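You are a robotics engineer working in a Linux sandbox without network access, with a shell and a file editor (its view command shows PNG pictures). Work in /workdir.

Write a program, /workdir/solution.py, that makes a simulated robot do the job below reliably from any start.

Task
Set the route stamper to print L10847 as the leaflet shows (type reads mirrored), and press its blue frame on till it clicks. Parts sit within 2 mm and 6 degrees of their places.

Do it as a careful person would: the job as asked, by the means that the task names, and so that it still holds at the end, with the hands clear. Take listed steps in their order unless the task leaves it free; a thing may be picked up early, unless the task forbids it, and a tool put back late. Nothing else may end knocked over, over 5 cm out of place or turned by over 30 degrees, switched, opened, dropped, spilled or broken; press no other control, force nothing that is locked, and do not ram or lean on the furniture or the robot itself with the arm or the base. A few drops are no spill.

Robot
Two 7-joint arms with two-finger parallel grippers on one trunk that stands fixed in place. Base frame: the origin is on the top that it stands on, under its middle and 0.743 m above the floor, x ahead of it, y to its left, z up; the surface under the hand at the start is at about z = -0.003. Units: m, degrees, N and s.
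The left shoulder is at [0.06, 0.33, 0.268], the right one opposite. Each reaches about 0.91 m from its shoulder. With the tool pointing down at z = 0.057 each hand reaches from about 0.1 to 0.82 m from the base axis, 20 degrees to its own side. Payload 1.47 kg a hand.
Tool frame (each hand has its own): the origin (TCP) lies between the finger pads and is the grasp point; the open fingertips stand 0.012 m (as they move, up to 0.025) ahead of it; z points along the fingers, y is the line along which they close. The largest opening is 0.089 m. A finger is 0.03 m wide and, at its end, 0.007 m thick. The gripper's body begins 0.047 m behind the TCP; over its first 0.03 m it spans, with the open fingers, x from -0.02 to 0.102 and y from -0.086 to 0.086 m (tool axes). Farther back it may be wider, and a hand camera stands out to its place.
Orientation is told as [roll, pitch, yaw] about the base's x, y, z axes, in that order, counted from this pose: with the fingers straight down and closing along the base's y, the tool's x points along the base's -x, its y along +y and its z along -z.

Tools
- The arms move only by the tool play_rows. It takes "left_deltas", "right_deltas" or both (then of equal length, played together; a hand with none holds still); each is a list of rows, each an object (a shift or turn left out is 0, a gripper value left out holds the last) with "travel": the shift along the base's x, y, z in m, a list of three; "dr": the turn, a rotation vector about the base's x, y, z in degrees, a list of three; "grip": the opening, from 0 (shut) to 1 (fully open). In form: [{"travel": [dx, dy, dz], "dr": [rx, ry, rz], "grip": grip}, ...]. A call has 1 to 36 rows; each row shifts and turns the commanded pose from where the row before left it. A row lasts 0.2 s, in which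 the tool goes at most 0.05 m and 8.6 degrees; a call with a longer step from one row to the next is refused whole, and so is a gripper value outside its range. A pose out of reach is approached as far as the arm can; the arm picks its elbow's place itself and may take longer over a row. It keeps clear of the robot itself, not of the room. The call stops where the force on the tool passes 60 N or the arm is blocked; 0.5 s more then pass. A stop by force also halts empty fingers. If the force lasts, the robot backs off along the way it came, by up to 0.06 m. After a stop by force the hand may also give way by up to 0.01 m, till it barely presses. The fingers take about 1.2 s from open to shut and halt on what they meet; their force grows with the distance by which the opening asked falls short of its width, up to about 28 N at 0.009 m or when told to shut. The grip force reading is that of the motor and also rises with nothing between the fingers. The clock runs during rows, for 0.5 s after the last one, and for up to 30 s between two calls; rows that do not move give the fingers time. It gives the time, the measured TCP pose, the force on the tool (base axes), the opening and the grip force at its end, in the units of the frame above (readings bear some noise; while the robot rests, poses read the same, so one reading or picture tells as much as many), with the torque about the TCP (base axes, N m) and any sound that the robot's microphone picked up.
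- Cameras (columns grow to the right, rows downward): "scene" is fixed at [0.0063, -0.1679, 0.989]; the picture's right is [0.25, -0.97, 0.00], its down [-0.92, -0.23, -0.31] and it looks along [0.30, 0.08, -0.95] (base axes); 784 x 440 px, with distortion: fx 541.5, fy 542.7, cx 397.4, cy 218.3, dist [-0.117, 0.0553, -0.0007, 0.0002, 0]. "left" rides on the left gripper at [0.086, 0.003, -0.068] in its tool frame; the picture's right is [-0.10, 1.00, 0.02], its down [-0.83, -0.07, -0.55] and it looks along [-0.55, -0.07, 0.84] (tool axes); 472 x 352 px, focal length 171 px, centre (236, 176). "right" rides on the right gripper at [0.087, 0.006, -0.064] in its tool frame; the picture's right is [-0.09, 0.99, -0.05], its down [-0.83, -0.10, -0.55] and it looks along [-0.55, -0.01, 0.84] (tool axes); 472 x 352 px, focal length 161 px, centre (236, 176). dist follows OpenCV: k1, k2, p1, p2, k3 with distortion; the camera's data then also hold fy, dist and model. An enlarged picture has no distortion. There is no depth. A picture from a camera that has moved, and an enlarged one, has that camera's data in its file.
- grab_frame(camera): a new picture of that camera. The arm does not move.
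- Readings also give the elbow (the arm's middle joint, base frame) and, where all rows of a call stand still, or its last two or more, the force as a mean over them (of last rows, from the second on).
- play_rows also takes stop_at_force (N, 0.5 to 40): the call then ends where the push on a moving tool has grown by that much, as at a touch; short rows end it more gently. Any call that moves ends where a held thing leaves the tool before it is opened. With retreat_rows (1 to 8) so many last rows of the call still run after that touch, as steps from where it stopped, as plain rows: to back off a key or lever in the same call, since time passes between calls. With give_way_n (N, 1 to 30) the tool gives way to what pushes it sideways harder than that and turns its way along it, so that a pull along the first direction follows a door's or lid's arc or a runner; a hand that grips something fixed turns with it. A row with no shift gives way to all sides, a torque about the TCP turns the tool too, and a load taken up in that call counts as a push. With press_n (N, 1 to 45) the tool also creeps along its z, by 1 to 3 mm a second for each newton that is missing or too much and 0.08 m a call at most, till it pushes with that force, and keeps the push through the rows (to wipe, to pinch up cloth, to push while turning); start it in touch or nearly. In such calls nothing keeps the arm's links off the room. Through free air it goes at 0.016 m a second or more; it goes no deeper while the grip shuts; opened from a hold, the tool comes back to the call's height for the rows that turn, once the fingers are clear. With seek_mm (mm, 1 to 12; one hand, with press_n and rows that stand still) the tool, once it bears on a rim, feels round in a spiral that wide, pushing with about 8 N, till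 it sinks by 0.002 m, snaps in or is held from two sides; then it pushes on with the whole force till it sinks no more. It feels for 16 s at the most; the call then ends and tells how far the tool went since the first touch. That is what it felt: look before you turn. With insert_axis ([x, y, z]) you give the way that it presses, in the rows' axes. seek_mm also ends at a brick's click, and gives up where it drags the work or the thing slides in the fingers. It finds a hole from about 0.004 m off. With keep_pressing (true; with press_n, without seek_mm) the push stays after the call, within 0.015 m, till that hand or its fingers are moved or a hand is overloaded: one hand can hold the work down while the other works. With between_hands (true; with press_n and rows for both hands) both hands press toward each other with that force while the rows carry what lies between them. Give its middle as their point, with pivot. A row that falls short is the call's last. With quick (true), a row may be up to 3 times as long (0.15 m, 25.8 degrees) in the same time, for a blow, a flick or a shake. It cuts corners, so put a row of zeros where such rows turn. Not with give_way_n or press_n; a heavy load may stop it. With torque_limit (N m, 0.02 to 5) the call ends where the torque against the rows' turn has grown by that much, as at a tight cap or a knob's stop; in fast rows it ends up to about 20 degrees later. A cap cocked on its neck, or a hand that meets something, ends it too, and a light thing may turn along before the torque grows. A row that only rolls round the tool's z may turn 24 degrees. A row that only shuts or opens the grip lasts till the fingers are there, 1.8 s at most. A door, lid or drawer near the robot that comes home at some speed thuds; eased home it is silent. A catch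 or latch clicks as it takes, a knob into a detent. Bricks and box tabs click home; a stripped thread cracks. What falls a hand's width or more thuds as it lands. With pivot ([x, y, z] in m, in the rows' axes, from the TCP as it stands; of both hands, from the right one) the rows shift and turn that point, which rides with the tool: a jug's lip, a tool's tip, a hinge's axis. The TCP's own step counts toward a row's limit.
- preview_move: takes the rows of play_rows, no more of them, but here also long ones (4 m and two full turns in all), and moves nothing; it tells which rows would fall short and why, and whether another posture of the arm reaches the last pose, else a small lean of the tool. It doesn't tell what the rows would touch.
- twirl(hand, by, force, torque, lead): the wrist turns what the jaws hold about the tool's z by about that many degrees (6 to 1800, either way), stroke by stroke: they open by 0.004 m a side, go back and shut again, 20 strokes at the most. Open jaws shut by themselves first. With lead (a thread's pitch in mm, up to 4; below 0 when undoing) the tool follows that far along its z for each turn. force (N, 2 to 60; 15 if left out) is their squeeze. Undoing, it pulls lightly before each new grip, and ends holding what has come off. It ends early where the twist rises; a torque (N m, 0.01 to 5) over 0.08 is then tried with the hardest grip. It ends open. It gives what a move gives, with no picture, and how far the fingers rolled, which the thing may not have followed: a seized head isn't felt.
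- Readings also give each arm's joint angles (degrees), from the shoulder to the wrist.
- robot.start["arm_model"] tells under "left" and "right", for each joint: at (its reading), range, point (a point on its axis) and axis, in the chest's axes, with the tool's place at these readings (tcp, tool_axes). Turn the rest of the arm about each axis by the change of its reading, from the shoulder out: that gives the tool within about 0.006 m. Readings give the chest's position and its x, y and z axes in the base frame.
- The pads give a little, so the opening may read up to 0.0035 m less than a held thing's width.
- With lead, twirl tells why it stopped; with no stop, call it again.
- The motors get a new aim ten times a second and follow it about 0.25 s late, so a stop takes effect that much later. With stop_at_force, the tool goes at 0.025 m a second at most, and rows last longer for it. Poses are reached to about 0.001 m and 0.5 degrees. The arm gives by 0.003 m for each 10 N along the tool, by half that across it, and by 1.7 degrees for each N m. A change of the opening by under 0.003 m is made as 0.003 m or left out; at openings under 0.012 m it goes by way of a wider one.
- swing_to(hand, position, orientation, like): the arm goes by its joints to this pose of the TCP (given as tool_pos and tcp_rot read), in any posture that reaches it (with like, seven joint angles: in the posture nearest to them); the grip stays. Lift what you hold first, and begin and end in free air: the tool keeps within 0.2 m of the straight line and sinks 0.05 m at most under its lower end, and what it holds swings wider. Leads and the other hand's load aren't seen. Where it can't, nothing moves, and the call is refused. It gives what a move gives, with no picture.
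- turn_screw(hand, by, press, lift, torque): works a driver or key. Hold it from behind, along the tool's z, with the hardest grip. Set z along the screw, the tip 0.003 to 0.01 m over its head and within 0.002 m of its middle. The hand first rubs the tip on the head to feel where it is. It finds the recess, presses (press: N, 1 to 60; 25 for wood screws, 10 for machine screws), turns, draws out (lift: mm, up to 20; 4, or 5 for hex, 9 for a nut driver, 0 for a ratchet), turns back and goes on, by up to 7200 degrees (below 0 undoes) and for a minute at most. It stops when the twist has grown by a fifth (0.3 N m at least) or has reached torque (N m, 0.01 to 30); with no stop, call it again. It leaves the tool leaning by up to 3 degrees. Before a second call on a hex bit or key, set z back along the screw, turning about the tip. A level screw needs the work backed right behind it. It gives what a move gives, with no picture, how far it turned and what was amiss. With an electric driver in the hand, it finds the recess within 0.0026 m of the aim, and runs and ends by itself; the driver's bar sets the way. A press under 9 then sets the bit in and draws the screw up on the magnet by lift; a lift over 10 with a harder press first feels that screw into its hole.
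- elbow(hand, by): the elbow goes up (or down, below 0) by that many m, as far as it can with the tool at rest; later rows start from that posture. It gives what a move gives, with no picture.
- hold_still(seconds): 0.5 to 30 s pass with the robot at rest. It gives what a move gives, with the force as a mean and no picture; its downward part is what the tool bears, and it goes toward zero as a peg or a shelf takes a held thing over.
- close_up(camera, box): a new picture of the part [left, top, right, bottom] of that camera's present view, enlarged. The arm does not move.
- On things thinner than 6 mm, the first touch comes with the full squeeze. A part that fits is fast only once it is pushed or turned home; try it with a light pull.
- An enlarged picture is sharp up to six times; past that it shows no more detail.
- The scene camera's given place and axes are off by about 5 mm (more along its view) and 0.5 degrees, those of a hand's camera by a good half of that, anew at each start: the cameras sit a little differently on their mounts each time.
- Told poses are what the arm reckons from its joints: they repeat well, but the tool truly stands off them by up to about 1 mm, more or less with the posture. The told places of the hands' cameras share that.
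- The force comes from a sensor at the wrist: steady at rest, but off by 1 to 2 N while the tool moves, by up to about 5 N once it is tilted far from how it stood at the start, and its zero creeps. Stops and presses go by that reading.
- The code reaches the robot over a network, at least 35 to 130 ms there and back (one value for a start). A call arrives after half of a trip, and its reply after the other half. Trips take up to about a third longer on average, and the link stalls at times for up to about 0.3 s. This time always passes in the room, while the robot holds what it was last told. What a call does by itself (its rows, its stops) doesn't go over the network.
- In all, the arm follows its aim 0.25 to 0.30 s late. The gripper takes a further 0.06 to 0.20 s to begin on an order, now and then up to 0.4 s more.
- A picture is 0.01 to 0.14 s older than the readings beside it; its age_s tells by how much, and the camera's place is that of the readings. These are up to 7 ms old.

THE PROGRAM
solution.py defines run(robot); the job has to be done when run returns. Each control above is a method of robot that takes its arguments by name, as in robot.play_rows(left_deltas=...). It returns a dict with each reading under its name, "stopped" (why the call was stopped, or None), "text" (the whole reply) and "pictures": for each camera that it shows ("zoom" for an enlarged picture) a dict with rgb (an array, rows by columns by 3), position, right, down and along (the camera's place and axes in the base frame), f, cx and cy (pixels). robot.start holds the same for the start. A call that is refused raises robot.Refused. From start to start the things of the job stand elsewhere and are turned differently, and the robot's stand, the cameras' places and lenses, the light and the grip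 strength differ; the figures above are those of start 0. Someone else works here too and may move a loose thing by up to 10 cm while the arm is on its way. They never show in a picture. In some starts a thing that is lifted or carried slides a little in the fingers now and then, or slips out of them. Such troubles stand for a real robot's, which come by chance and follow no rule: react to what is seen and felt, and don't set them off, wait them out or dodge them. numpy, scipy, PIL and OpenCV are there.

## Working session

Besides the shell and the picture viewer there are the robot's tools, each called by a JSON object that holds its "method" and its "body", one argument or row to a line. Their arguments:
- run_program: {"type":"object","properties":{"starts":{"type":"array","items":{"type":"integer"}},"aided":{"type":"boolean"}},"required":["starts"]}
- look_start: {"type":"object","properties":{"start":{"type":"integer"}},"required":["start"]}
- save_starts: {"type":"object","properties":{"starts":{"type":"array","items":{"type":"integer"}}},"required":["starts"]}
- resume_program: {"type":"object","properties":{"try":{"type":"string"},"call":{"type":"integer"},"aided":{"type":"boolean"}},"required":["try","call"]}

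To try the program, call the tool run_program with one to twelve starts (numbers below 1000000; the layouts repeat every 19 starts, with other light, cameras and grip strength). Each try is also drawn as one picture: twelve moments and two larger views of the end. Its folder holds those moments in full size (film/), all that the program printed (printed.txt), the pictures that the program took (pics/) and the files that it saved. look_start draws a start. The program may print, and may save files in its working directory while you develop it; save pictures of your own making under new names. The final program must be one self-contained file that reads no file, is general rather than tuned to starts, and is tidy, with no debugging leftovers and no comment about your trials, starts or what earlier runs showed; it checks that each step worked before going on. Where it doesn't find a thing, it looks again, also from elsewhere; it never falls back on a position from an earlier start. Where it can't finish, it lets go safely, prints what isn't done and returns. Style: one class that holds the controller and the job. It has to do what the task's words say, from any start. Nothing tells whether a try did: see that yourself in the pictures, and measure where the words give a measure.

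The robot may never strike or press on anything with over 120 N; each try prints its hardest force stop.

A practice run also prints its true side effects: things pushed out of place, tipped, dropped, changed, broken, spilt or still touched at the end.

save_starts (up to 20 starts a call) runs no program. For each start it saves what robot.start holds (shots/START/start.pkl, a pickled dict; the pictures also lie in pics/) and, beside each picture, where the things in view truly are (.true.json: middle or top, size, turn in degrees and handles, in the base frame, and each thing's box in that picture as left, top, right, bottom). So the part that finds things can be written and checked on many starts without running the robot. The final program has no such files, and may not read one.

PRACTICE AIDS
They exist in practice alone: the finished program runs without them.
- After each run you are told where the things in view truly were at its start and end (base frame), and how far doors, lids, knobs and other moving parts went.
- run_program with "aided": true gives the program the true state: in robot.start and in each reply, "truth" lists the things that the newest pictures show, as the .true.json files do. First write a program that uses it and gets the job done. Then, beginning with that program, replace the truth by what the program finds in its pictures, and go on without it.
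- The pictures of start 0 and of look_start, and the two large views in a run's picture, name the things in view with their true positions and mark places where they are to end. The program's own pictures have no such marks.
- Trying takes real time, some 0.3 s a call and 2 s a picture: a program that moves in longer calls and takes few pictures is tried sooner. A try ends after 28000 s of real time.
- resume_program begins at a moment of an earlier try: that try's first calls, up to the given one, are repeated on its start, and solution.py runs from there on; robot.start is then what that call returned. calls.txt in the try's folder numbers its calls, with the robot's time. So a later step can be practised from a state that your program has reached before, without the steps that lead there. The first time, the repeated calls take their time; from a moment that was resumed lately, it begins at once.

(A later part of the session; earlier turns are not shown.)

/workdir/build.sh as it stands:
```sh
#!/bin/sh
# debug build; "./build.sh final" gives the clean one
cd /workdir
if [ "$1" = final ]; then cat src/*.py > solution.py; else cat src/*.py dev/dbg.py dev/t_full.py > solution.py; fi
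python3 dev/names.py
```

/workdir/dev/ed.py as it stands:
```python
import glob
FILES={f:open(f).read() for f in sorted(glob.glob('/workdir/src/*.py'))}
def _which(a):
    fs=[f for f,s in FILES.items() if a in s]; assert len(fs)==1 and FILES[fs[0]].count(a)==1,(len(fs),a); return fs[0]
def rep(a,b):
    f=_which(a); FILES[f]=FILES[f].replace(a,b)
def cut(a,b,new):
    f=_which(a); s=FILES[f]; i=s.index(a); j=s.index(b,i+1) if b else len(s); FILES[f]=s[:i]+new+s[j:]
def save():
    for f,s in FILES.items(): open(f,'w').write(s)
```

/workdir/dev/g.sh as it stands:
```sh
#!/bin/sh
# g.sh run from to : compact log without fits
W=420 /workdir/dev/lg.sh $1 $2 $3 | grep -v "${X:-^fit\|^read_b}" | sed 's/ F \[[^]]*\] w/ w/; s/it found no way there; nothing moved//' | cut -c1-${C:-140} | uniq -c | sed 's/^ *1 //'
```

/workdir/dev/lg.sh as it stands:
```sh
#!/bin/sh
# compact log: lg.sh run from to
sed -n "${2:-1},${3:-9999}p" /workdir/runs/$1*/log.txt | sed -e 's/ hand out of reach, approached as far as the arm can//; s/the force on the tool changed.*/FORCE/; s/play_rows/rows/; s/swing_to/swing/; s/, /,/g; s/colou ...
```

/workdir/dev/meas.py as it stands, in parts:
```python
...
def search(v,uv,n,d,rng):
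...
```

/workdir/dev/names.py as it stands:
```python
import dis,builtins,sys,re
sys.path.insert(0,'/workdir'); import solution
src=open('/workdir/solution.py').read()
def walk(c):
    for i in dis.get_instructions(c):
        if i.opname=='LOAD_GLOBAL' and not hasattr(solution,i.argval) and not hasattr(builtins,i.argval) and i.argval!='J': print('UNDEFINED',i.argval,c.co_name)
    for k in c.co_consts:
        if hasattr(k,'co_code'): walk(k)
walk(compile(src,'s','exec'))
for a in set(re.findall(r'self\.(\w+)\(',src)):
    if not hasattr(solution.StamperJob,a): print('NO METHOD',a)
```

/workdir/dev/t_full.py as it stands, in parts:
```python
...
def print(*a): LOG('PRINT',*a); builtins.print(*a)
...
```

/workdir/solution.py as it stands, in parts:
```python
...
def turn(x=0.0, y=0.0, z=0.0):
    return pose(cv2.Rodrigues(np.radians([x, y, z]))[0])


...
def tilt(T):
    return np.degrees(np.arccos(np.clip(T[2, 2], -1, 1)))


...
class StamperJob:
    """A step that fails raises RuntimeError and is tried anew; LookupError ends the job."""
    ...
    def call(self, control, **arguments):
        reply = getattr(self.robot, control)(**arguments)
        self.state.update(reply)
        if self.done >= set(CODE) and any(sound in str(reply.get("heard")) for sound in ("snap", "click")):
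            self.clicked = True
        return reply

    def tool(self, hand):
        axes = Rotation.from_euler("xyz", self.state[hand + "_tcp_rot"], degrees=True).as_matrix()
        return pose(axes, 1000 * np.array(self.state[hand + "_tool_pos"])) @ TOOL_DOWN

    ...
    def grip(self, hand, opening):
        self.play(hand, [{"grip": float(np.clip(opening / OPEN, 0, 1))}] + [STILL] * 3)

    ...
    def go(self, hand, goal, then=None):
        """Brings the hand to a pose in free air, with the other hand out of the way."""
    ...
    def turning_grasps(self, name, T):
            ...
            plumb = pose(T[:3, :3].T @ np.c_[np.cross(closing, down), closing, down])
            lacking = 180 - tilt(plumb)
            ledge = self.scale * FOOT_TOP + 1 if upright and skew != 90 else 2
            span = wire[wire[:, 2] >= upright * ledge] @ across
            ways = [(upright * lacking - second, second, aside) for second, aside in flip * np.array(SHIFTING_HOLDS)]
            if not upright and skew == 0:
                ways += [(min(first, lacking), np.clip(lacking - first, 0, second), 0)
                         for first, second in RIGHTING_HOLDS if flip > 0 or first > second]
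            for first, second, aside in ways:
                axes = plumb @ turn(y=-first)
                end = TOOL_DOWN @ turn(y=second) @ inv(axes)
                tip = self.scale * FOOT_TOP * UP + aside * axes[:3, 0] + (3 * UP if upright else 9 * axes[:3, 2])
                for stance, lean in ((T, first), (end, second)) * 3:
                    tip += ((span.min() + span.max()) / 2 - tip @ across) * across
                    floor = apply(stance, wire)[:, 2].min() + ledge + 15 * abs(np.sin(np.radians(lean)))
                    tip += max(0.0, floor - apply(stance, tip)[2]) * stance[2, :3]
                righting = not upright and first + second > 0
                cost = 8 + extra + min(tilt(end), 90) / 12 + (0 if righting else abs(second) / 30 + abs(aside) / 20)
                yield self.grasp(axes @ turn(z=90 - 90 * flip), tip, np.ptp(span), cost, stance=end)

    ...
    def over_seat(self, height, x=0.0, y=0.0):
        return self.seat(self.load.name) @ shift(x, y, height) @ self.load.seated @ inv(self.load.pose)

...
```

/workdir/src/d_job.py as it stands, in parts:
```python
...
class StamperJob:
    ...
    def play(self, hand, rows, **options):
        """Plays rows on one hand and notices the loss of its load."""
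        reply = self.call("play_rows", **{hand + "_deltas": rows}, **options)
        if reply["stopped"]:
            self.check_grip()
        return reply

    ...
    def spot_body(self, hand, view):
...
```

```bash
cd /workdir && X='^ \[.*swing' C=130 dev/g.sh 038_start190007 18 135 | grep -v "^ *[0-9]* *\[.*rows" | head -70
```

```text
read_block -> {(278.4,63.0,6.5) yaw 79.0 tilt 0.2 c:0.78 m:0.82 name:H o:0.86}
read_block -> {(341.1,-7.0,6.2) yaw -103.8 tilt 0.2 c:0.69 m:0.75 name:6 o:0.88}
read_block -> {(298.2,147.2,2.4) yaw 95.5 tilt 4.5 c:0.91 m:0.76 name:4 o:0.91}
read_block -> {(374.7,88.4,6.1) yaw -5.3 tilt 0.2 c:0.91 m:0.86 name:0 o:0.83}
read_block -> {(440.6,74.1,15.7) yaw 143.0 tilt 91.0 c:0.88 m:0.75 name:L o:0.88}
read_block -> {(424.6,34.9,6.9) yaw -100.8 tilt 0.2 c:0.76 m:0.87 name:3 o:0.81}
read_block -> {(397.1,121.7,6.2) yaw 152.0 tilt 0.1 c:1.00 m:0.85 name:1 o:0.77}
plan L -> {hold:(16.2,-0.1,15.6) yaw -90.5 tilt 90.0 width:31.29 cost:18.12 hand:left name:L}
read_block -> {(441.2,73.0,15.8) yaw -59.9 tilt 89.7 c:1.00 m:0.86 name:L o:0.75}
fit L -> {(437.4,73.7,16.0) yaw -9.8 tilt 0.0 c:0.00 m:0.31}
fit L -> {(441.2,72.9,15.9) yaw -41.0 tilt 89.7 c:1.00 m:0.89}
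fit L -> {(441.2,72.9,15.9) yaw -35.9 tilt 89.7 c:1.00 m:0.90}
fit L -> {(437.4,74.0,18.2) yaw -9.7 tilt 1.6 c:0.00 m:0.36}
fit L -> {(441.9,74.6,14.5) yaw -11.9 tilt 0.0 c:0.00 m:0.24}
plan L -> {hold:(16.3,0.0,15.6) yaw -89.9 tilt 90.0 width:31.29 cost:16.61 hand:left name:L}
is_seated L -> False
fit L -> {(434.8,60.8,25.7) yaw -9.9 tilt 0.0 c:0.00 m:0.54}
fit L -> {(441.2,72.5,16.0) yaw -85.1 tilt 89.9 c:1.00 m:0.88}
fit L -> {(441.2,72.6,15.9) yaw -76.0 tilt 89.9 c:1.00 m:0.89}
fit L -> {(434.7,60.3,26.2) yaw -10.3 tilt 0.3 c:0.00 m:0.49}
fit L -> {(441.6,74.5,14.8) yaw -9.0 tilt 0.0 c:0.00 m:0.15}
free_place -> (330.1,-99.8,24.8) yaw -120.0 tilt 179.9
glide left -> True
TRUTH moved letter l type block [331. -98. 17.] [331. -98. 8.]
forget L -> None
try_part L -> False
read_block -> {(343.5,-105.7,7.9) yaw 122.9 tilt 90.7 c:0.73 m:0.67 name:L o:0.89}
plan L -> {hold:(20.6,-0.0,24.1) yaw -180.0 tilt 117.3 width:35.00 cost:10.64 hand:left name:L}
read_block -> {(343.1,-106.6,7.4) yaw 54.8 tilt 90.0 c:0.97 m:0.83 name:L o:0.94}
forget L -> None
fit L -> {(349.2,-110.2,5.3) yaw -30.2 tilt 0.0 c:0.00 m:0.39}
fit L -> {(343.0,-106.6,7.5) yaw 39.1 tilt 90.0 c:0.97 m:0.78}
fit L -> {(343.0,-106.5,7.6) yaw 3.9 tilt 90.0 c:0.98 m:0.78}
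fit L -> {(351.5,-111.5,6.2) yaw -30.3 tilt 7.9 c:0.00 m:0.61}
fit L -> {(342.3,-105.9,7.6) yaw -30.2 tilt 0.0 c:0.00 m:0.31}
plan L -> {hold:(20.8,0.0,24.5) yaw 180.0 tilt 118.0 width:35.00 cost:9.07 hand:left name:L}
is_seated L -> False
TRUTH moved letter l type block [331. -98. 8.] [ 423. -117. 8.]
fit L -> {(343.0,-109.3,9.6) yaw -31.8 tilt 0.0 c:0.00 m:0.37}
fit L -> {(342.2,-107.4,8.0) yaw 68.9 tilt 90.2 c:0.00 m:0.33}
fit L -> {(342.5,-107.6,8.0) yaw 82.3 tilt 90.5 c:0.00 m:0.32}
fit L -> {(340.5,-109.0,9.4) yaw -31.0 tilt 4.6 c:0.00 m:0.40}
fit L -> {(341.4,-109.8,10.0) yaw -24.5 tilt 0.0 c:0.00 m:0.52}
forget L -> None
PRINT Setback with block L: it is not where it was seen.
read_block -> {(435.4,-124.9,8.4) yaw 159.7 tilt 92.8 c:0.94 m:0.77 name:L o:0.86}
plan L -> {hold:(19.4,-0.0,23.3) yaw 0.0 tilt 132.2 width:35.00 cost:13.03 hand:left name:L}
read_block -> {(436.2,-125.2,10.8) yaw 178.8 tilt 94.8 c:0.97 m:0.91 name:L o:0.90}
fit L -> {(432.6,-121.9,20.8) yaw -30.9 tilt 0.0 c:0.00 m:0.42}
fit L -> {(436.1,-125.4,10.9) yaw 160.1 tilt 94.8 c:1.00 m:0.89}
fit L -> {(436.1,-125.4,10.9) yaw 162.5 tilt 94.8 c:1.00 m:0.89}
fit L -> {(432.2,-121.9,19.8) yaw -29.9 tilt 1.6 c:0.00 m:0.48}
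fit L -> {(436.2,-125.3,8.0) yaw -30.5 tilt 0.0 c:0.00 m:0.27}
plan L -> {hold:(19.1,-0.0,22.6) yaw 0.0 tilt 130.2 width:35.00 cost:11.68 hand:left name:L}
is_seated L -> False
fit L -> {(435.5,-124.1,11.1) yaw -33.5 tilt 0.0 c:0.00 m:0.37}
fit L -> {(436.2,-125.4,10.2) yaw 128.6 tilt 93.1 c:1.00 m:0.72}
fit L -> {(436.2,-125.4,10.1) yaw 120.5 tilt 93.0 c:0.99 m:0.73}
fit L -> {(435.2,-123.9,10.6) yaw -32.1 tilt 1.4 c:0.00 m:0.41}
fit L -> {(436.4,-125.3,4.1) yaw -29.1 tilt 0.0 c:0.00 m:0.32}
free_place -> (337.4,-112.9,31.5) yaw -60.0 tilt 153.8
glide left -> True
TRUTH moved letter l type block [330. -98. 26.] [330. -98. 17.]
TRUTH moved letter l type block [330. -98. 17.] [ 334. -103. 14.]
forget L -> None
try_part L -> False
forget 1 -> None
read_block -> {(334.4,-103.1,-3.0) yaw -59.3 tilt 3.4 c:0.96 m:0.82 name:L o:0.89}
read_block -> {(399.3,125.4,1.6) yaw 152.1 tilt 2.3 c:0.94 m:0.80 name:1 o:0.79}
plan L -> {hold:(0.0,0.0,41.1) yaw -0.0 tilt 180.0 width:25.63 cost:3.13 hand:left name:L}
```

{"method": "run_program", "body": {
  "starts": [380001,380002,380003,380004,380008,380013,380014,380015,380016,380017],
  "aided": true
}}

```text
start 380001: the program ran to its end; ended at 365 s after 361 calls; force stops 0; side effects: none; picture: runs/039_start380001/film.png
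truly, at the start (base frame, m): route stamper body middle [0.218, -0.18, 0.023], turned 2.0 degrees; figure four type block middle [0.267, 0.131, 0.023], turned -63.0 degrees; figure zero type block middle [0.201, 0.117, 0.023], turned -178.0 degrees; figure seven type block middle [0.357, 0.116, 0.023], turned -137.0 degrees; figure one type block middle [0.196, 0.17, 0.019], turned -12.0 degrees; letter l type block middle [0.315, 0.142, 0.023], turned -93.0 degrees; figure eight type block middle [0.348, -0.019, 0.023], turned 27.0 degrees; blue locking frame middle [0.236, -0.411, 0.017], turned 163.0 degrees; figure three type block middle [0.353, 0.07, 0.023], turned -87.0 degrees; route stamper leaflet middle [0.512, -0.172, 0.131], turned -91.0 degrees; type board middle [0.281, 0.066, 0.003], turned -87.0 degrees; figure six type block middle [0.284, 0.009, 0.023], turned -90.0 degrees; letter h type block middle [0.209, 0.062, 0.023], turned -87.0 degrees; frame rest middle [0.22, -0.422, 0.007], turned -90.0 degrees
truly, at the end (base frame, m): route stamper body middle [0.219, -0.18, 0.023], turned 2.0 degrees; figure four type block middle [0.255, -0.179, 0.041], turned -179.0 degrees; figure zero type block middle [0.206, -0.181, 0.041], turned -178.0 degrees; figure seven type block middle [0.279, -0.178, 0.041], turned -178.0 degrees; figure one type block middle [0.183, -0.181, 0.041], turned 2.0 degrees; letter l type block middle [0.158, -0.182, 0.041], turned -178.0 degrees; figure eight type block middle [0.231, -0.18, 0.041], turned -178.0 degrees; blue locking frame middle [0.219, -0.18, 0.045], turned -178.0 degrees; figure six type block middle [0.284, 0.009, 0.023], turned -90.0 degrees; letter h type block middle [0.209, 0.062, 0.023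], turned -87.0 degrees; frame rest middle [0.22, -0.422, 0.007], turned -90.0 degrees; route stamper leaflet middle [0.512, -0.172, 0.131], turned -91.0 degrees; type board middle [0.281, 0.066, 0.003], turned -87.0 degrees; figure three type block middle [0.353, 0.07, 0.023], turned -87.0 degrees
The stamper is set to print L10847 and its frame has clicked on.

start 380002: the program ran to its end; ended at 338 s after 353 calls; force stops 0; side effects: none; picture: runs/039_start380002/film.png
truly, at the start (base frame, m): route stamper body middle [0.229, -0.151, 0.014], turned -92.0 degrees; figure four type block middle [0.241, 0.161, 0.015], turned 180.0 degrees; figure zero type block middle [0.183, 0.102, 0.015], turned -40.0 degrees; figure seven type block middle [0.338, 0.168, 0.015], turned -1.0 degrees; figure one type block middle [0.262, 0.18, 0.015], turned -8.0 degrees; letter l type block middle [0.318, -0.001, 0.015], turned 117.0 degrees; figure eight type block middle [0.365, 0.014, 0.015], turned -51.0 degrees; blue locking frame middle [0.203, -0.382, 0.012], turned -101.0 degrees; route stamper leaflet middle [0.498, -0.146, 0.125], turned -96.0 degrees; figure three type block middle [0.355, 0.081, 0.015], turned -99.0 degrees; type board middle [0.286, 0.092, -0.004], turned -99.0 degrees; figure six type block middle [0.277, 0.033, 0.015], turned -102.0 degrees; letter h type block middle [0.218, 0.102, 0.015], turned -99.0 degrees
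truly, at the end (base frame, m): route stamper body middle [0.229, -0.15, 0.014], turned -92.0 degrees; figure four type block middle [0.229, -0.118, 0.03], turned -92.0 degrees; figure zero type block middle [0.228, -0.161, 0.03], turned -92.0 degrees; figure seven type block middle [0.23, -0.096, 0.03], turned -92.0 degrees; figure one type block middle [0.227, -0.183, 0.03], turned 88.0 degrees; letter l type block middle [0.226, -0.205, 0.03], turned -92.0 degrees; figure eight type block middle [0.229, -0.139, 0.03], turned -92.0 degrees; blue locking frame middle [0.229, -0.15, 0.034], turned 88.0 degrees; figure six type block middle [0.277, 0.033, 0.015], turned -102.0 degrees; route stamper leaflet middle [0.498, -0.146, 0.125], turned -96.0 degrees; frame rest middle [0.203, -0.382, 0.0], turned -101.0 degrees; letter h type block middle [0.218, 0.102, 0.015], turned -99.0 degrees; type board middle [0.286, 0.092, -0.004], turned -99.0 degrees; figure three type block middle [0.355, 0.081, 0.015], turned -99.0 degrees
Setback with the frame: the fingers met something.
The stamper is set to print L10847 and its frame has clicked on.

start 380003: the program ran to its end; ended at 448 s after 533 calls; force stops 0; side effects: none; picture: runs/039_start380003/film.png
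truly, at the start (base frame, m): route stamper body middle [0.325, -0.055, 0.019], turned -95.0 degrees; figure four type block middle [0.215, 0.224, 0.02], turned 148.0 degrees; figure zero type block middle [0.226, 0.084, 0.02], turned 16.0 degrees; figure seven type block middle [0.299, 0.241, 0.02], turned 83.0 degrees; figure one type block middle [0.317, 0.174, 0.02], turned 90.0 degrees; letter l type block middle [0.4, 0.251, 0.02], turned 52.0 degrees; figure eight type block middle [0.414, 0.117, 0.02], turned -64.0 degrees; blue locking frame middle [0.324, -0.272, 0.018], turned -88.0 degrees; figure three type block middle [0.384, 0.187, 0.02], turned -81.0 degrees; figure six type block middle [0.317, 0.123, 0.02], turned -84.0 degrees; type board middle [0.308, 0.176, 0.001], turned -81.0 degrees; route stamper leaflet middle [0.566, 0.02, 0.129], turned -81.0 degrees; letter h type block middle [0.233, 0.164, 0.02], turned -81.0 degrees; frame rest middle [0.324, -0.272, 0.005], turned -88.0 degrees
truly, at the end (base frame, m): route stamper body middle [0.325, -0.059, 0.019], turned -95.0 degrees; figure four type block middle [0.328, -0.027, 0.035], turned -95.0 degrees; figure zero type block middle [0.324, -0.07, 0.035], turned 86.0 degrees; figure seven type block middle [0.329, -0.005, 0.035], turned -95.0 degrees; figure one type block middle [0.323, -0.093, 0.035], turned -95.0 degrees; letter l type block middle [0.321, -0.114, 0.035], turned -95.0 degrees; figure eight type block middle [0.326, -0.048, 0.035], turned -94.0 degrees; blue locking frame middle [0.325, -0.059, 0.039], turned -95.0 degrees; figure six type block middle [0.317, 0.123, 0.02], turned -84.0 degrees; route stamper leaflet middle [0.566, 0.02, 0.129], turned -81.0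 degrees; frame rest middle [0.324, -0.272, 0.005], turned -88.0 degrees; letter h type block middle [0.233, 0.164, 0.02], turned -81.0 degrees; type board middle [0.308, 0.176, 0.001], turned -81.0 degrees; figure three type block middle [0.384, 0.187, 0.02], turned -81.0 degrees
Setback with block L: it slipped out of the fingers.
Setback with block L: it slipped out of the fingers.
Setback with block 7: it is not where it was seen.
The stamper is set to print L10847 and its frame has clicked on.

start 380004: the program ran to its end; ended at 335 s after 354 calls; force stops 0; side effects: none; picture: runs/039_start380004/film.png
truly, at the start (base frame, m): route stamper body middle [0.363, -0.074, 0.012], turned -125.0 degrees; figure four type block middle [0.206, 0.212, 0.013], turned 112.0 degrees; figure zero type block middle [0.394, 0.132, 0.013], turned 98.0 degrees; figure seven type block middle [0.432, 0.089, 0.013], turned 152.0 degrees; figure one type block middle [0.257, 0.217, 0.013], turned -64.0 degrees; letter l type block middle [0.224, 0.101, 0.013], turned 12.0 degrees; figure eight type block middle [0.381, 0.245, 0.013], turned -115.0 degrees; blue locking frame middle [0.334, -0.327, 0.011], turned 83.0 degrees; figure three type block middle [0.388, 0.174, 0.013], turned -85.0 degrees; route stamper leaflet middle [0.589, -0.039, 0.123], turned -80.0 degrees; type board middle [0.313, 0.167, -0.005], turned -85.0 degrees; figure six type block middle [0.319, 0.107, 0.013], turned -88.0 degrees; letter h type block middle [0.238, 0.16, 0.013], turned -85.0 degrees; frame rest middle [0.343, -0.308, -0.001], turned -74.0 degrees
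truly, at the end (base frame, m): route stamper body middle [0.363, -0.075, 0.012], turned -125.0 degrees; figure four type block middle [0.381, -0.05, 0.027], turned -125.0 degrees; figure zero type block middle [0.357, -0.083, 0.027], turned -125.0 degrees; figure seven type block middle [0.393, -0.032, 0.027], turned -125.0 degrees; figure one type block middle [0.346, -0.1, 0.027], turned 55.0 degrees; letter l type block middle [0.334, -0.118, 0.027], turned -125.0 degrees; figure eight type block middle [0.369, -0.066, 0.027], turned -125.0 degrees; blue locking frame middle [0.363, -0.075, 0.031], turned 55.0 degrees; route stamper leaflet middle [0.589, -0.039, 0.123], turned -80.0 degrees; figure six type block middle [0.319, 0.107, 0.013], turned -88.0 degrees; frame rest middle [0.343, -0.308, -0.001], turned -74.0 degrees; figure three type block middle [0.388, 0.174, 0.013], turned -85.0 degrees; type board middle [0.313, 0.167, -0.005], turned -85.0 degrees; letter h type block middle [0.238, 0.16, 0.013], turned -85.0 degrees
The stamper is set to print L10847 and its frame has clicked on.

start 380008: the program ran to its end; ended at 326 s after 371 calls; force stops 0; side effects: none; picture: runs/039_start380008/film.png
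truly, at the start (base frame, m): route stamper body middle [0.314, 0.039, 0.015], turned -68.0 degrees; figure four type block middle [0.26, 0.334, 0.016], turned 178.0 degrees; figure zero type block middle [0.304, 0.332, 0.016], turned 88.0 degrees; figure seven type block middle [0.3, 0.362, 0.016], turned 83.0 degrees; figure one type block middle [0.453, 0.224, 0.016], turned -18.0 degrees; letter l type block middle [0.23, 0.235, 0.008], turned -25.0 degrees; figure eight type block middle [0.376, 0.355, 0.016], turned -51.0 degrees; blue locking frame middle [0.216, -0.169, 0.013], turned -118.0 degrees; route stamper leaflet middle [0.573, 0.094, 0.124], turned -101.0 degrees; figure six type block middle [0.365, 0.241, 0.016], turned -93.0 degrees; figure three type block middle [0.44, 0.298, 0.016], turned -90.0 degrees; letter h type block middle [0.291, 0.298, 0.016], turned -90.0 degrees; type board middle [0.365, 0.298, -0.004], turned -90.0 degrees; frame rest middle [0.216, -0.169, 0.0], turned -118.0 degrees
truly, at the end (base frame, m): route stamper body middle [0.315, 0.041, 0.015], turned -68.0 degrees; figure four type block middle [0.302, 0.074, 0.033], turned -68.0 degrees; figure zero type block middle [0.319, 0.03, 0.033], turned -68.0 degrees; figure seven type block middle [0.294, 0.096, 0.033], turned -68.0 degrees; figure one type block middle [0.329, 0.008, 0.033], turned 112.0 degrees; letter l type block middle [0.337, -0.014, 0.033], turned -68.0 degrees; figure eight type block middle [0.311, 0.052, 0.033], turned -68.0 degrees; blue locking frame middle [0.315, 0.041, 0.037], turned -68.0 degrees; figure six type block middle [0.365, 0.241, 0.016], turned -93.0 degrees; route stamper leaflet middle [0.573, 0.094, 0.124], turned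 -101.0 degrees; frame rest middle [0.216, -0.169, 0.0], turned -118.0 degrees; letter h type block middle [0.291, 0.298, 0.016], turned -89.0 degrees; type board middle [0.365, 0.298, -0.004], turned -90.0 degrees; figure three type block middle [0.44, 0.298, 0.016], turned -90.0 degrees
truly, parts that move: new brown carton left bottom flap turns from 90 (shut) to 0 (open) degrees: 0 at the start, 0 to 0 on the way, 0 at the end; new brown carton front bottom flap turns from 90 (shut) to 0 (open) degrees: 0 at the start, 0 to 0 on the way, 0 at the end; new brown carton back wall turns from 90 (shut) to 0 (open) degrees: 178 at the start, 178 to 178 on the way, 178 at the end
Setback with block 8: it is not where it was seen.
Setback with block 7: it slipped out of the fingers.
The stamper is set to print L10847 and its frame has clicked on.

start 380013: the program ran to its end; ended at 306 s after 344 calls; force stops 0; side effects: none; picture: runs/039_start380013/film.png
truly, at the start (base frame, m): route stamper body middle [0.262, 0.014, 0.013], turned -123.0 degrees; figure four type block middle [0.267, 0.379, 0.013], turned 36.0 degrees; figure zero type block middle [0.366, 0.29, 0.013], turned 179.0 degrees; figure seven type block middle [0.437, 0.347, 0.013], turned -91.0 degrees; figure one type block middle [0.258, 0.224, 0.013], turned 180.0 degrees; letter l type block middle [0.418, 0.202, 0.013], turned -70.0 degrees; figure eight type block middle [0.342, 0.165, 0.005], turned 83.0 degrees; blue locking frame middle [0.202, -0.192, 0.007], turned -61.0 degrees; route stamper leaflet middle [0.569, 0.096, 0.123], turned -97.0 degrees; figure three type block middle [0.435, 0.276, 0.013], turned -100.0 degrees; type board middle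 [0.362, 0.289, -0.005], turned -100.0 degrees; letter h type block middle [0.288, 0.302, 0.013], turned -100.0 degrees; figure six type block middle [0.352, 0.233, 0.013], turned -103.0 degrees; frame rest middle [0.228, -0.198, -0.001], turned -117.0 degrees
truly, at the end (base frame, m): route stamper body middle [0.261, 0.015, 0.013], turned -123.0 degrees; figure four type block middle [0.279, 0.042, 0.028], turned -123.0 degrees; figure zero type block middle [0.256, 0.005, 0.028], turned -123.0 degrees; figure seven type block middle [0.291, 0.06, 0.028], turned -122.0 degrees; figure one type block middle [0.244, -0.013, 0.028], turned -123.0 degrees; letter l type block middle [0.233, -0.031, 0.028], turned -123.0 degrees; figure eight type block middle [0.267, 0.024, 0.028], turned -123.0 degrees; blue locking frame middle [0.261, 0.015, 0.032], turned -123.0 degrees; frame rest middle [0.228, -0.198, -0.001], turned -117.0 degrees; figure six type block middle [0.352, 0.233, 0.013], turned -103.0 degrees; route stamper leaflet middle [0.569, 0.096, 0.123], turned -97.0 degrees; letter h type block middle [0.288, 0.302, 0.013], turned -100.0 degrees; type board middle [0.362, 0.289, -0.005], turned -100.0 degrees; figure three type block middle [0.435, 0.276, 0.013], turned -100.0 degrees
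The stamper is set to print L10847 and its frame has clicked on.

start 380014: the program ran to its end; ended at 336 s after 353 calls; force stops 0; side effects: none; picture: runs/039_start380014/film.png
truly, at the start (base frame, m): route stamper body middle [0.305, -0.09, 0.018], turned -3.0 degrees; figure four type block middle [0.235, 0.17, 0.015], turned 60.0 degrees; figure zero type block middle [0.361, 0.176, 0.019], turned 47.0 degrees; figure seven type block middle [0.411, 0.015, 0.019], turned -69.0 degrees; figure one type block middle [0.435, 0.176, 0.019], turned -154.0 degrees; letter l type block middle [0.297, 0.029, 0.019], turned 85.0 degrees; figure eight type block middle [0.26, 0.063, 0.019], turned -56.0 degrees; blue locking frame middle [0.232, -0.359, 0.016], turned -115.0 degrees; route stamper leaflet middle [0.562, -0.201, 0.127], turned -99.0 degrees; figure six type block middle [0.352, 0.041, 0.019], turned -95.0 degrees; figure three type block middle [0.424, 0.098, 0.019], turned -92.0 degrees; type board middle [0.354, 0.101, -0.001], turned -92.0 degrees; letter h type block middle [0.284, 0.103, 0.019], turned -92.0 degrees; frame rest middle [0.232, -0.359, 0.003], turned -115.0 degrees
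truly, at the end (base frame, m): route stamper body middle [0.305, -0.09, 0.018], turned -3.0 degrees; figure four type block middle [0.27, -0.089, 0.036], turned -3.0 degrees; figure zero type block middle [0.317, -0.091, 0.036], turned 177.0 degrees; figure seven type block middle [0.247, -0.087, 0.036], turned -3.0 degrees; figure one type block middle [0.34, -0.092, 0.036], turned -3.0 degrees; letter l type block middle [0.364, -0.093, 0.036], turned -3.0 degrees; figure eight type block middle [0.293, -0.09, 0.036], turned -3.0 degrees; blue locking frame middle [0.305, -0.09, 0.039], turned 177.0 degrees; figure six type block middle [0.352, 0.041, 0.019], turned -95.0 degrees; letter h type block middle [0.284, 0.103, 0.019], turned -92.0 degrees; type board middle [0.354, 0.101, -0.001], turned -92.0 degrees; figure three type block middle [0.424, 0.098, 0.019], turned -92.0 degrees; route stamper leaflet middle [0.562, -0.201, 0.127], turned -99.0 degrees; frame rest middle [0.232, -0.359, 0.003], turned -115.0 degrees
Setback with block 4: it slipped out of the fingers.
The stamper is set to print L10847 and its frame has clicked on.

start 380015: the program ran to its end; ended at 322 s after 344 calls; force stops 0; side effects: none; picture: runs/039_start380015/film.png
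truly, at the start (base frame, m): route stamper body middle [0.235, -0.123, 0.015], turned -121.0 degrees; figure four type block middle [0.129, -0.031, 0.008], turned -81.0 degrees; figure zero type block middle [0.25, 0.002, 0.016], turned 81.0 degrees; figure seven type block middle [0.269, 0.114, 0.016], turned 148.0 degrees; figure one type block middle [0.195, 0.139, 0.016], turned 124.0 degrees; letter l type block middle [0.238, 0.068, 0.016], turned -149.0 degrees; figure eight type block middle [0.361, 0.147, 0.008], turned 42.0 degrees; blue locking frame middle [0.239, -0.36, 0.014], turned 135.0 degrees; route stamper leaflet middle [0.495, -0.116, 0.125], turned -87.0 degrees; figure three type block middle [0.315, 0.095, 0.016], turned -79.0 degrees; figure six type block middle [0.26, 0.025, 0.016], turned -82.0 degrees; type board middle [0.249, 0.082, -0.004], turned -79.0 degrees; letter h type block middle [0.183, 0.069, 0.016], turned -79.0 degrees; frame rest middle [0.238, -0.349, 0.001], turned -81.0 degrees
truly, at the end (base frame, m): route stamper body middle [0.235, -0.124, 0.015], turned -121.0 degrees; figure four type block middle [0.252, -0.095, 0.032], turned -121.0 degrees; figure zero type block middle [0.229, -0.134, 0.032], turned -121.0 degrees; figure seven type block middle [0.264, -0.076, 0.032], turned -121.0 degrees; figure one type block middle [0.217, -0.154, 0.032], turned -121.0 degrees; letter l type block middle [0.205, -0.173, 0.032], turned -121.0 degrees; figure eight type block middle [0.241, -0.115, 0.032], turned -121.0 degrees; blue locking frame middle [0.235, -0.124, 0.036], turned -121.0 degrees; figure six type block middle [0.26, 0.025, 0.016], turned -82.0 degrees; letter h type block middle [0.183, 0.069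, 0.016], turned -79.0 degrees; route stamper leaflet middle [0.495, -0.116, 0.125], turned -87.0 degrees; type board middle [0.249, 0.082, -0.004], turned -79.0 degrees; figure three type block middle [0.315, 0.095, 0.016], turned -79.0 degrees; frame rest middle [0.238, -0.349, 0.001], turned -81.0 degrees
The stamper is set to print L10847 and its frame has clicked on.

start 380016: the program ran to its end; ended at 313 s after 314 calls; force stops 0; side effects: none; picture: runs/039_start380016/film.png
truly, at the start (base frame, m): route stamper body middle [0.258, -0.041, 0.02], turned -77.0 degrees; figure four type block middle [0.261, 0.297, 0.021], turned 70.0 degrees; figure zero type block middle [0.199, 0.288, 0.021], turned -80.0 degrees; figure seven type block middle [0.254, 0.23, 0.021], turned 5.0 degrees; figure one type block middle [0.153, 0.212, 0.021], turned -163.0 degrees; letter l type block middle [0.34, 0.197, 0.021], turned 96.0 degrees; figure eight type block middle [0.366, 0.127, 0.012], turned -63.0 degrees; blue locking frame middle [0.342, -0.267, 0.014], turned -6.0 degrees; route stamper leaflet middle [0.55, 0.036, 0.129], turned -75.0 degrees; figure three type block middle [0.33, 0.233, 0.021], turned -73.0 degrees; figure six type block middle [0.275, 0.154, 0.021], turned -76.0 degrees; type board middle [0.257, 0.211, 0.0], turned -73.0 degrees; letter h type block middle [0.185, 0.189, 0.021], turned -73.0 degrees
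truly, at the end (base frame, m): route stamper body middle [0.257, -0.038, 0.02], turned -77.0 degrees; figure four type block middle [0.249, -0.003, 0.037], turned -77.0 degrees; figure zero type block middle [0.26, -0.05, 0.037], turned 103.0 degrees; figure seven type block middle [0.244, 0.019, 0.037], turned -77.0 degrees; figure one type block middle [0.265, -0.073, 0.037], turned 103.0 degrees; letter l type block middle [0.27, -0.096, 0.037], turned -77.0 degrees; figure eight type block middle [0.254, -0.027, 0.037], turned -77.0 degrees; blue locking frame middle [0.257, -0.038, 0.041], turned 103.0 degrees; figure six type block middle [0.275, 0.154, 0.021], turned -76.0 degrees; letter h type block middle [0.185, 0.189, 0.021], turned -73.0 degrees; frame rest middle [0.347, -0.248, 0.005], turned -76.0 degrees; type board middle [0.257, 0.211, 0.0], turned -73.0 degrees; route stamper leaflet middle [0.55, 0.036, 0.129], turned -75.0 degrees; figure three type block middle [0.33, 0.233, 0.021], turned -73.0 degrees
The stamper is set to print L10847 and its frame has clicked on.

start 380017: the program ran to its end; ended at 373 s after 417 calls; force stops 0; side effects: none; picture: runs/039_start380017/film.png
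truly, at the start (base frame, m): route stamper body middle [0.334, -0.143, 0.019], turned 139.0 degrees; figure four type block middle [0.248, 0.216, 0.006], turned -70.0 degrees; figure zero type block middle [0.293, 0.032, 0.019], turned 92.0 degrees; figure seven type block middle [0.341, 0.214, 0.011], turned 58.0 degrees; figure one type block middle [0.349, 0.097, 0.019], turned 138.0 degrees; letter l type block middle [0.234, 0.062, 0.016], turned 72.0 degrees; figure eight type block middle [0.225, 0.147, 0.006], turned 74.0 degrees; blue locking frame middle [0.256, -0.331, 0.013], turned 171.0 degrees; route stamper leaflet middle [0.581, -0.168, 0.128], turned -99.0 degrees; figure three type block middle [0.425, 0.086, 0.019], turned -98.0 degrees; type board middle [0.357, 0.096, 0.0], turned -98.0 degrees; letter h type block middle [0.289, 0.105, 0.019], turned -98.0 degrees; figure six type block middle [0.35, 0.042, 0.019], turned -101.0 degrees; frame rest middle [0.253, -0.346, 0.004], turned -120.0 degrees; small orange t-shirt middle [0.501, -0.584, 0.026], its own corners (two of the hem, then the upper outer ends) [[0.433, -0.58, -0.003], [0.473, -0.596, -0.003], [0.557, -0.663, -0.003], [0.395, -0.562, -0.003]], the middle of its top edge [0.571, -0.579, 0.0], 20% lying open
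truly, at the end (base frame, m): route stamper body middle [0.335, -0.143, 0.019], turned 139.0 degrees; figure four type block middle [0.31, -0.12, 0.036], turned -41.0 degrees; figure zero type block middle [0.344, -0.15, 0.036], turned 139.0 degrees; figure seven type block middle [0.292, -0.105, 0.036], turned -41.0 degrees; figure one type block middle [0.361, -0.165, 0.036], turned 139.0 degrees; letter l type block middle [0.379, -0.181, 0.036], turned -41.0 degrees; figure eight type block middle [0.326, -0.135, 0.036], turned -41.0 degrees; blue locking frame middle [0.335, -0.143, 0.04], turned 139.0 degrees; figure six type block middle [0.35, 0.042, 0.019], turned -101.0 degrees; route stamper leaflet middle [0.581, -0.168, 0.128], turned -99.0 degrees; frame rest middle [0.253, -0.345, 0.004], turned -120.0 degrees; figure three type block middle [0.426, 0.086, 0.019], turned -98.0 degrees; type board middle [0.357, 0.096, 0.0], turned -98.0 degrees; letter h type block middle [0.289, 0.105, 0.019], turned -98.0 degrees
The stamper is set to print L10847 and its frame has clicked on.
```

```bash
cd /workdir && python3 dev/judge.py 039 | cut -c1-140; grep -c "spot_body.*None" runs/039*/log.txt | grep -v ":0"; grep -h "stopped in" runs/03[5-9]*/log.txt | sed 's/.*stopped in[^:]*: //; s/[0-9.]\+/#/g' | cut -c1-50 | sort | uniq -c
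```

```text
039_start380001 361 calls; refused 0 stops 2 elbow y 0.381 -0.4191 maxF 9.1
039_start380002 353 calls; refused 3 stops 3 elbow y 0.416 -0.4368 maxF 38.1
    390 PRINT Setback with the frame: the fingers met something.
    458 TRUTH moved route stamper body [ 229. -151.   14.] [ 230. -148.   14.]
039_start380003 533 calls; refused 0 stops 12 elbow y 0.4482 -0.372 maxF 24.3
    44 PRINT Setback with block L: it slipped out of the fingers.
    71 PRINT Setback with block L: it slipped out of the fingers.
    452 PRINT Setback with block 7: it is not where it was seen.
    510 TRUTH moved route stamper body [325. -55.  19.] [325. -60.  19.]
039_start380004 354 calls; refused 0 stops 3 elbow y 0.3861 -0.3539 maxF 27.5
039_start380008 371 calls; refused 0 stops 3 elbow y 0.4391 -0.4062 maxF 22.0
    190 PRINT Setback with block 8: it is not where it was seen.
    317 PRINT Setback with block 7: it slipped out of the fingers.
    471 TRUTH moved route stamper body [314.  39.  15.] [316.  42.  15.]
039_start380013 344 calls; refused 2 stops 3 elbow y 0.3551 -0.3989 maxF 40.8
039_start380014 353 calls; refused 5 stops 3 elbow y 0.3709 -0.3959 maxF 13.6
    244 PRINT Setback with block 4: it slipped out of the fingers.
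039_start380015 344 calls; refused 0 stops 7 elbow y 0.3901 -0.362 maxF 30.1
039_start380016 314 calls; refused 0 stops 1 elbow y 0.362 -0.3828 maxF 9.0
    262 TRUTH moved route stamper body [258. -41.  20.] [257. -38.  20.]
039_start380017 417 calls; refused 0 stops 3 elbow y 0.4508 -0.4899 maxF 10.4
runs/039_start380013/log.txt:1
     22 the force on the tool changed by as much as 
     23 the force on the tool changed by as much as  
      3 the force on the tool changed by as much as  ['hea
      2 the force on the tool changed by as much as ['hear
     17 the force on the tool changed by as much as w 
      1 the held thing left the tool; the commanded 
     19 the held thing left the tool; the commanded  
      8 the held thing left the tool; the commanded p 
```

```bash
cd /workdir && grep -n "SEAT\|stopped in\|try_part" runs/039_start380003/log.txt | sed 's/play_rows//; s/\] \[[-0-9, ]*\] F/] F/; s/ stopped in row.*//' | cut -c1-150 | head -40; cat runs/03[5-9]*/log.txt | grep SEAT | python3 -c "
import sys,re,numpy as np
A=np.array([eval(re.search(r'\[.*?\]',l)[0]) for l in sys.stdin if 'frame' not in l]); print(len(A),A.mean(0).round(2),A.std(0).round(2))"
```

```text
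43:  [62]  left 38.6 [0.3959, 0.2468, 0.1087] [-0.2, 0.0, 52.2] F [-0.4, 0.2, -0.2] w 0.014
70:  [94]  left 63.5 [0.3575, 0.0574, 0.1094] [-0.1, 0.1, 156.7] F [0.0, -0.2, 0.2] w 0.014
105:try_part L -> False
142:try_part L -> False
192:   SEAT L [-0.42, 0.61, 0.51] [-0.0, -0.0, -0.22]
194:try_part L -> True
234:  [254]  left 206.4 [0.3234, -0.0827, 0.0734] [-0.2, -0.1, -94.9] F [-0.3, -0.3, -0.2] w 0.0244
251:   SEAT 1 [0.76, -0.11, -0.1] [-0.0, -0.0, -0.02]
253:try_part 1 -> True
291:  [297]  left 240.8 [0.3255, -0.0619, 0.073] [-0.2, 0.1, -95.0] F [-0.3, -0.5, -0.2] w 0.0244
308:   SEAT 0 [0.51, 0.04, -0.4] [-0.0, 0.0, -0.06]
310:try_part 0 -> True
353:  [340]  left 273.9 [0.3283, -0.039, 0.0741] [-0.1, 0.1, -94.9] F [-0.2, -0.3, 0.1] w 0.0244
362:  [348]  left 280.7 [0.3275, -0.0386, 0.0733] [-0.1, 0.1, -94.4] F [-0.2, -0.6, 0.0] w 0.0244
371:  [356]  left 287.5 [0.3271, -0.0397, 0.0752] [0.4, 0.2, -94.9] F [-0.1, -0.4, -0.4] w 0.0244
388:   SEAT 8 [-0.56, 0.03, 0.27] [-0.0, 0.01, 0.18]
390:try_part 8 -> True
437:   SEAT 4 [-0.71, 0.31, 0.19] [-0.0, 0.01, -0.17]
439:try_part 4 -> True
492:  [454]  left 374.5 [0.3308, -0.001, 0.0754] [-0.1, -0.1, 85.3] F [-0.3, -0.3, 0.2] w 0.0244
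501:  [462]  left 381.5 [0.3299, 0.0014, 0.0732] [0.0, -0.1, 85.7] F [-0.3, -0.5, -0.4] w 0.0244
519:   SEAT 7 [0.77, -0.18, 0.17] [-0.0, 0.02, -0.25]
521:try_part 7 -> True
532:   SEAT L [-0.37, -0.14, 1.45] [-0.01, 0.02, -0.14]
539:   SEAT 1 [0.11, -0.25, 1.19] [-0.01, 0.02, 0.04]
546:   SEAT 0 [0.06, -0.22, 1.06] [-0.01, 0.02, 0.2]
553:   SEAT 8 [-0.13, 0.05, 1.05] [-0.01, 0.02, 0.4]
560:   SEAT 4 [0.11, 0.12, 0.75] [-0.01, 0.02, -0.15]
567:   SEAT 7 [0.41, 0.03, 0.52] [-0.01, 0.02, -0.2]
608:  [518]  right 429.4 [0.325, -0.0599, 0.0609] [0.0, 0.1, -94.6] F [0.1, -0.3, 0.4] w 0.0507
616:   SEAT frame [-0.72, 0.02, 2.57] [-0.01, 0.01, -0.02]
620:  [525]  right 439.1 [0.325, -0.0591, 0.0689] [0.0, 0.1, -94.5] F [-0.1, -0.4, 0.2] w 0.0319
626:  [531]  right 445.4 [0.3243, -0.059, 0.0687] [-0.1, 0.0, -95.1] F [0.1, -0.2, -0.3] w 0.0319
628:try_part frame -> True
336 [ 0.01 -0.05  0.13] [0.46 0.31 0.43]
```

```bash
cd /workdir && python3 - <<'E'
exec(open('/workdir/dev/ed.py').read())
rep('''            for first, second, aside in ways:
                axes = plumb''','''            for (first, second, aside), sunk in product(ways, (0,) if upright else (0, 6, 12)):  # as into a pocket
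                axes = plumb''')
rep('''                for stance, lean in ((T, first), (end, second)) * 3:''','''                for stance, lean, rim in ((T, first, ledge + sunk), (end, second, ledge)) * 3:''')
rep('''[:, 2].min() + ledge + 15 * abs''','''[:, 2].min() + rim + 15 * abs''')
rep('''                righting = not upright and first + second > 0
                cost = 8 + extra + min(tilt(end), 90) / 12 + (0 if righting else abs(second) / 30 + abs(aside) / 20)
''','''                cost = 8 + extra + sunk / 4 + min(tilt(end), 90) / 12
                if upright or first + second == 0:
                    cost += abs(second) / 30 + abs(aside) / 20
''')
save()
E
cat dev/t_full.py; cat > dev/t_stress.py <<'E'

_vs=StamperJob.view_seat; DROPPED=set(); RNG=[]
def view_seat(self,height):
    load=self.load
    if load.name not in DROPPED:
        DROPPED.add(load.name)
        if not RNG: RNG.append(np.random.default_rng(int(self.scale*1e6)))
        r=RNG[0]; k=1.6 if load.name=='frame' else 1
        goal=self.over_seat(height,r.uniform(-25,25)*k,r.uniform(-25,25)*k)@turn(z=r.uniform(-25,25))
        if self.go(load.hand,goal):
            self.grip(load.hand,load.width+8); self.call('hold_still',seconds=1.0)
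            self.load,self.last_seen[load.name]=None,self.tool(load.hand)[:3,3]
            raise RuntimeError('TEST DROP')
    return _vs(self,height)
StamperJob.view_seat=view_seat
E
./build.sh && cat dev/t_stress.py >> solution.py
```

```text
trace('spot_body','spot_frame','read_block','study_body','fit_part','plan','free_place','forget','is_seated','view_seat','try_part','glide')
_cl=StamperJob.check_load
def cl(self):
    _cl(self); l=self.load; LOG('   load',FMT((TOOL_DOWN@l.pose)[:3,3]),FMT(turn_between(TOOL_DOWN@inv(l.hold),TOOL_DOWN@l.pose)))
StamperJob.check_load=cl
_is=StamperJob.is_seated
def iss(self,n):
    E=inv(self.seat(n))@self.things[n]
    if norm(E[:3,3])<20: LOG('   SEAT',n,FMT(E[:3,3]),FMT(turn_between(np.eye(4),E)))
    return _is(self,n)
StamperJob.is_seated=iss
import builtins
def print(*a): LOG('PRINT',*a); builtins.print(*a)
def main(robot):
    global J
    J=StamperJob(robot); J.run(); LOG('scale',J.scale*172,'table',J.table)
run=wrap(main)
```

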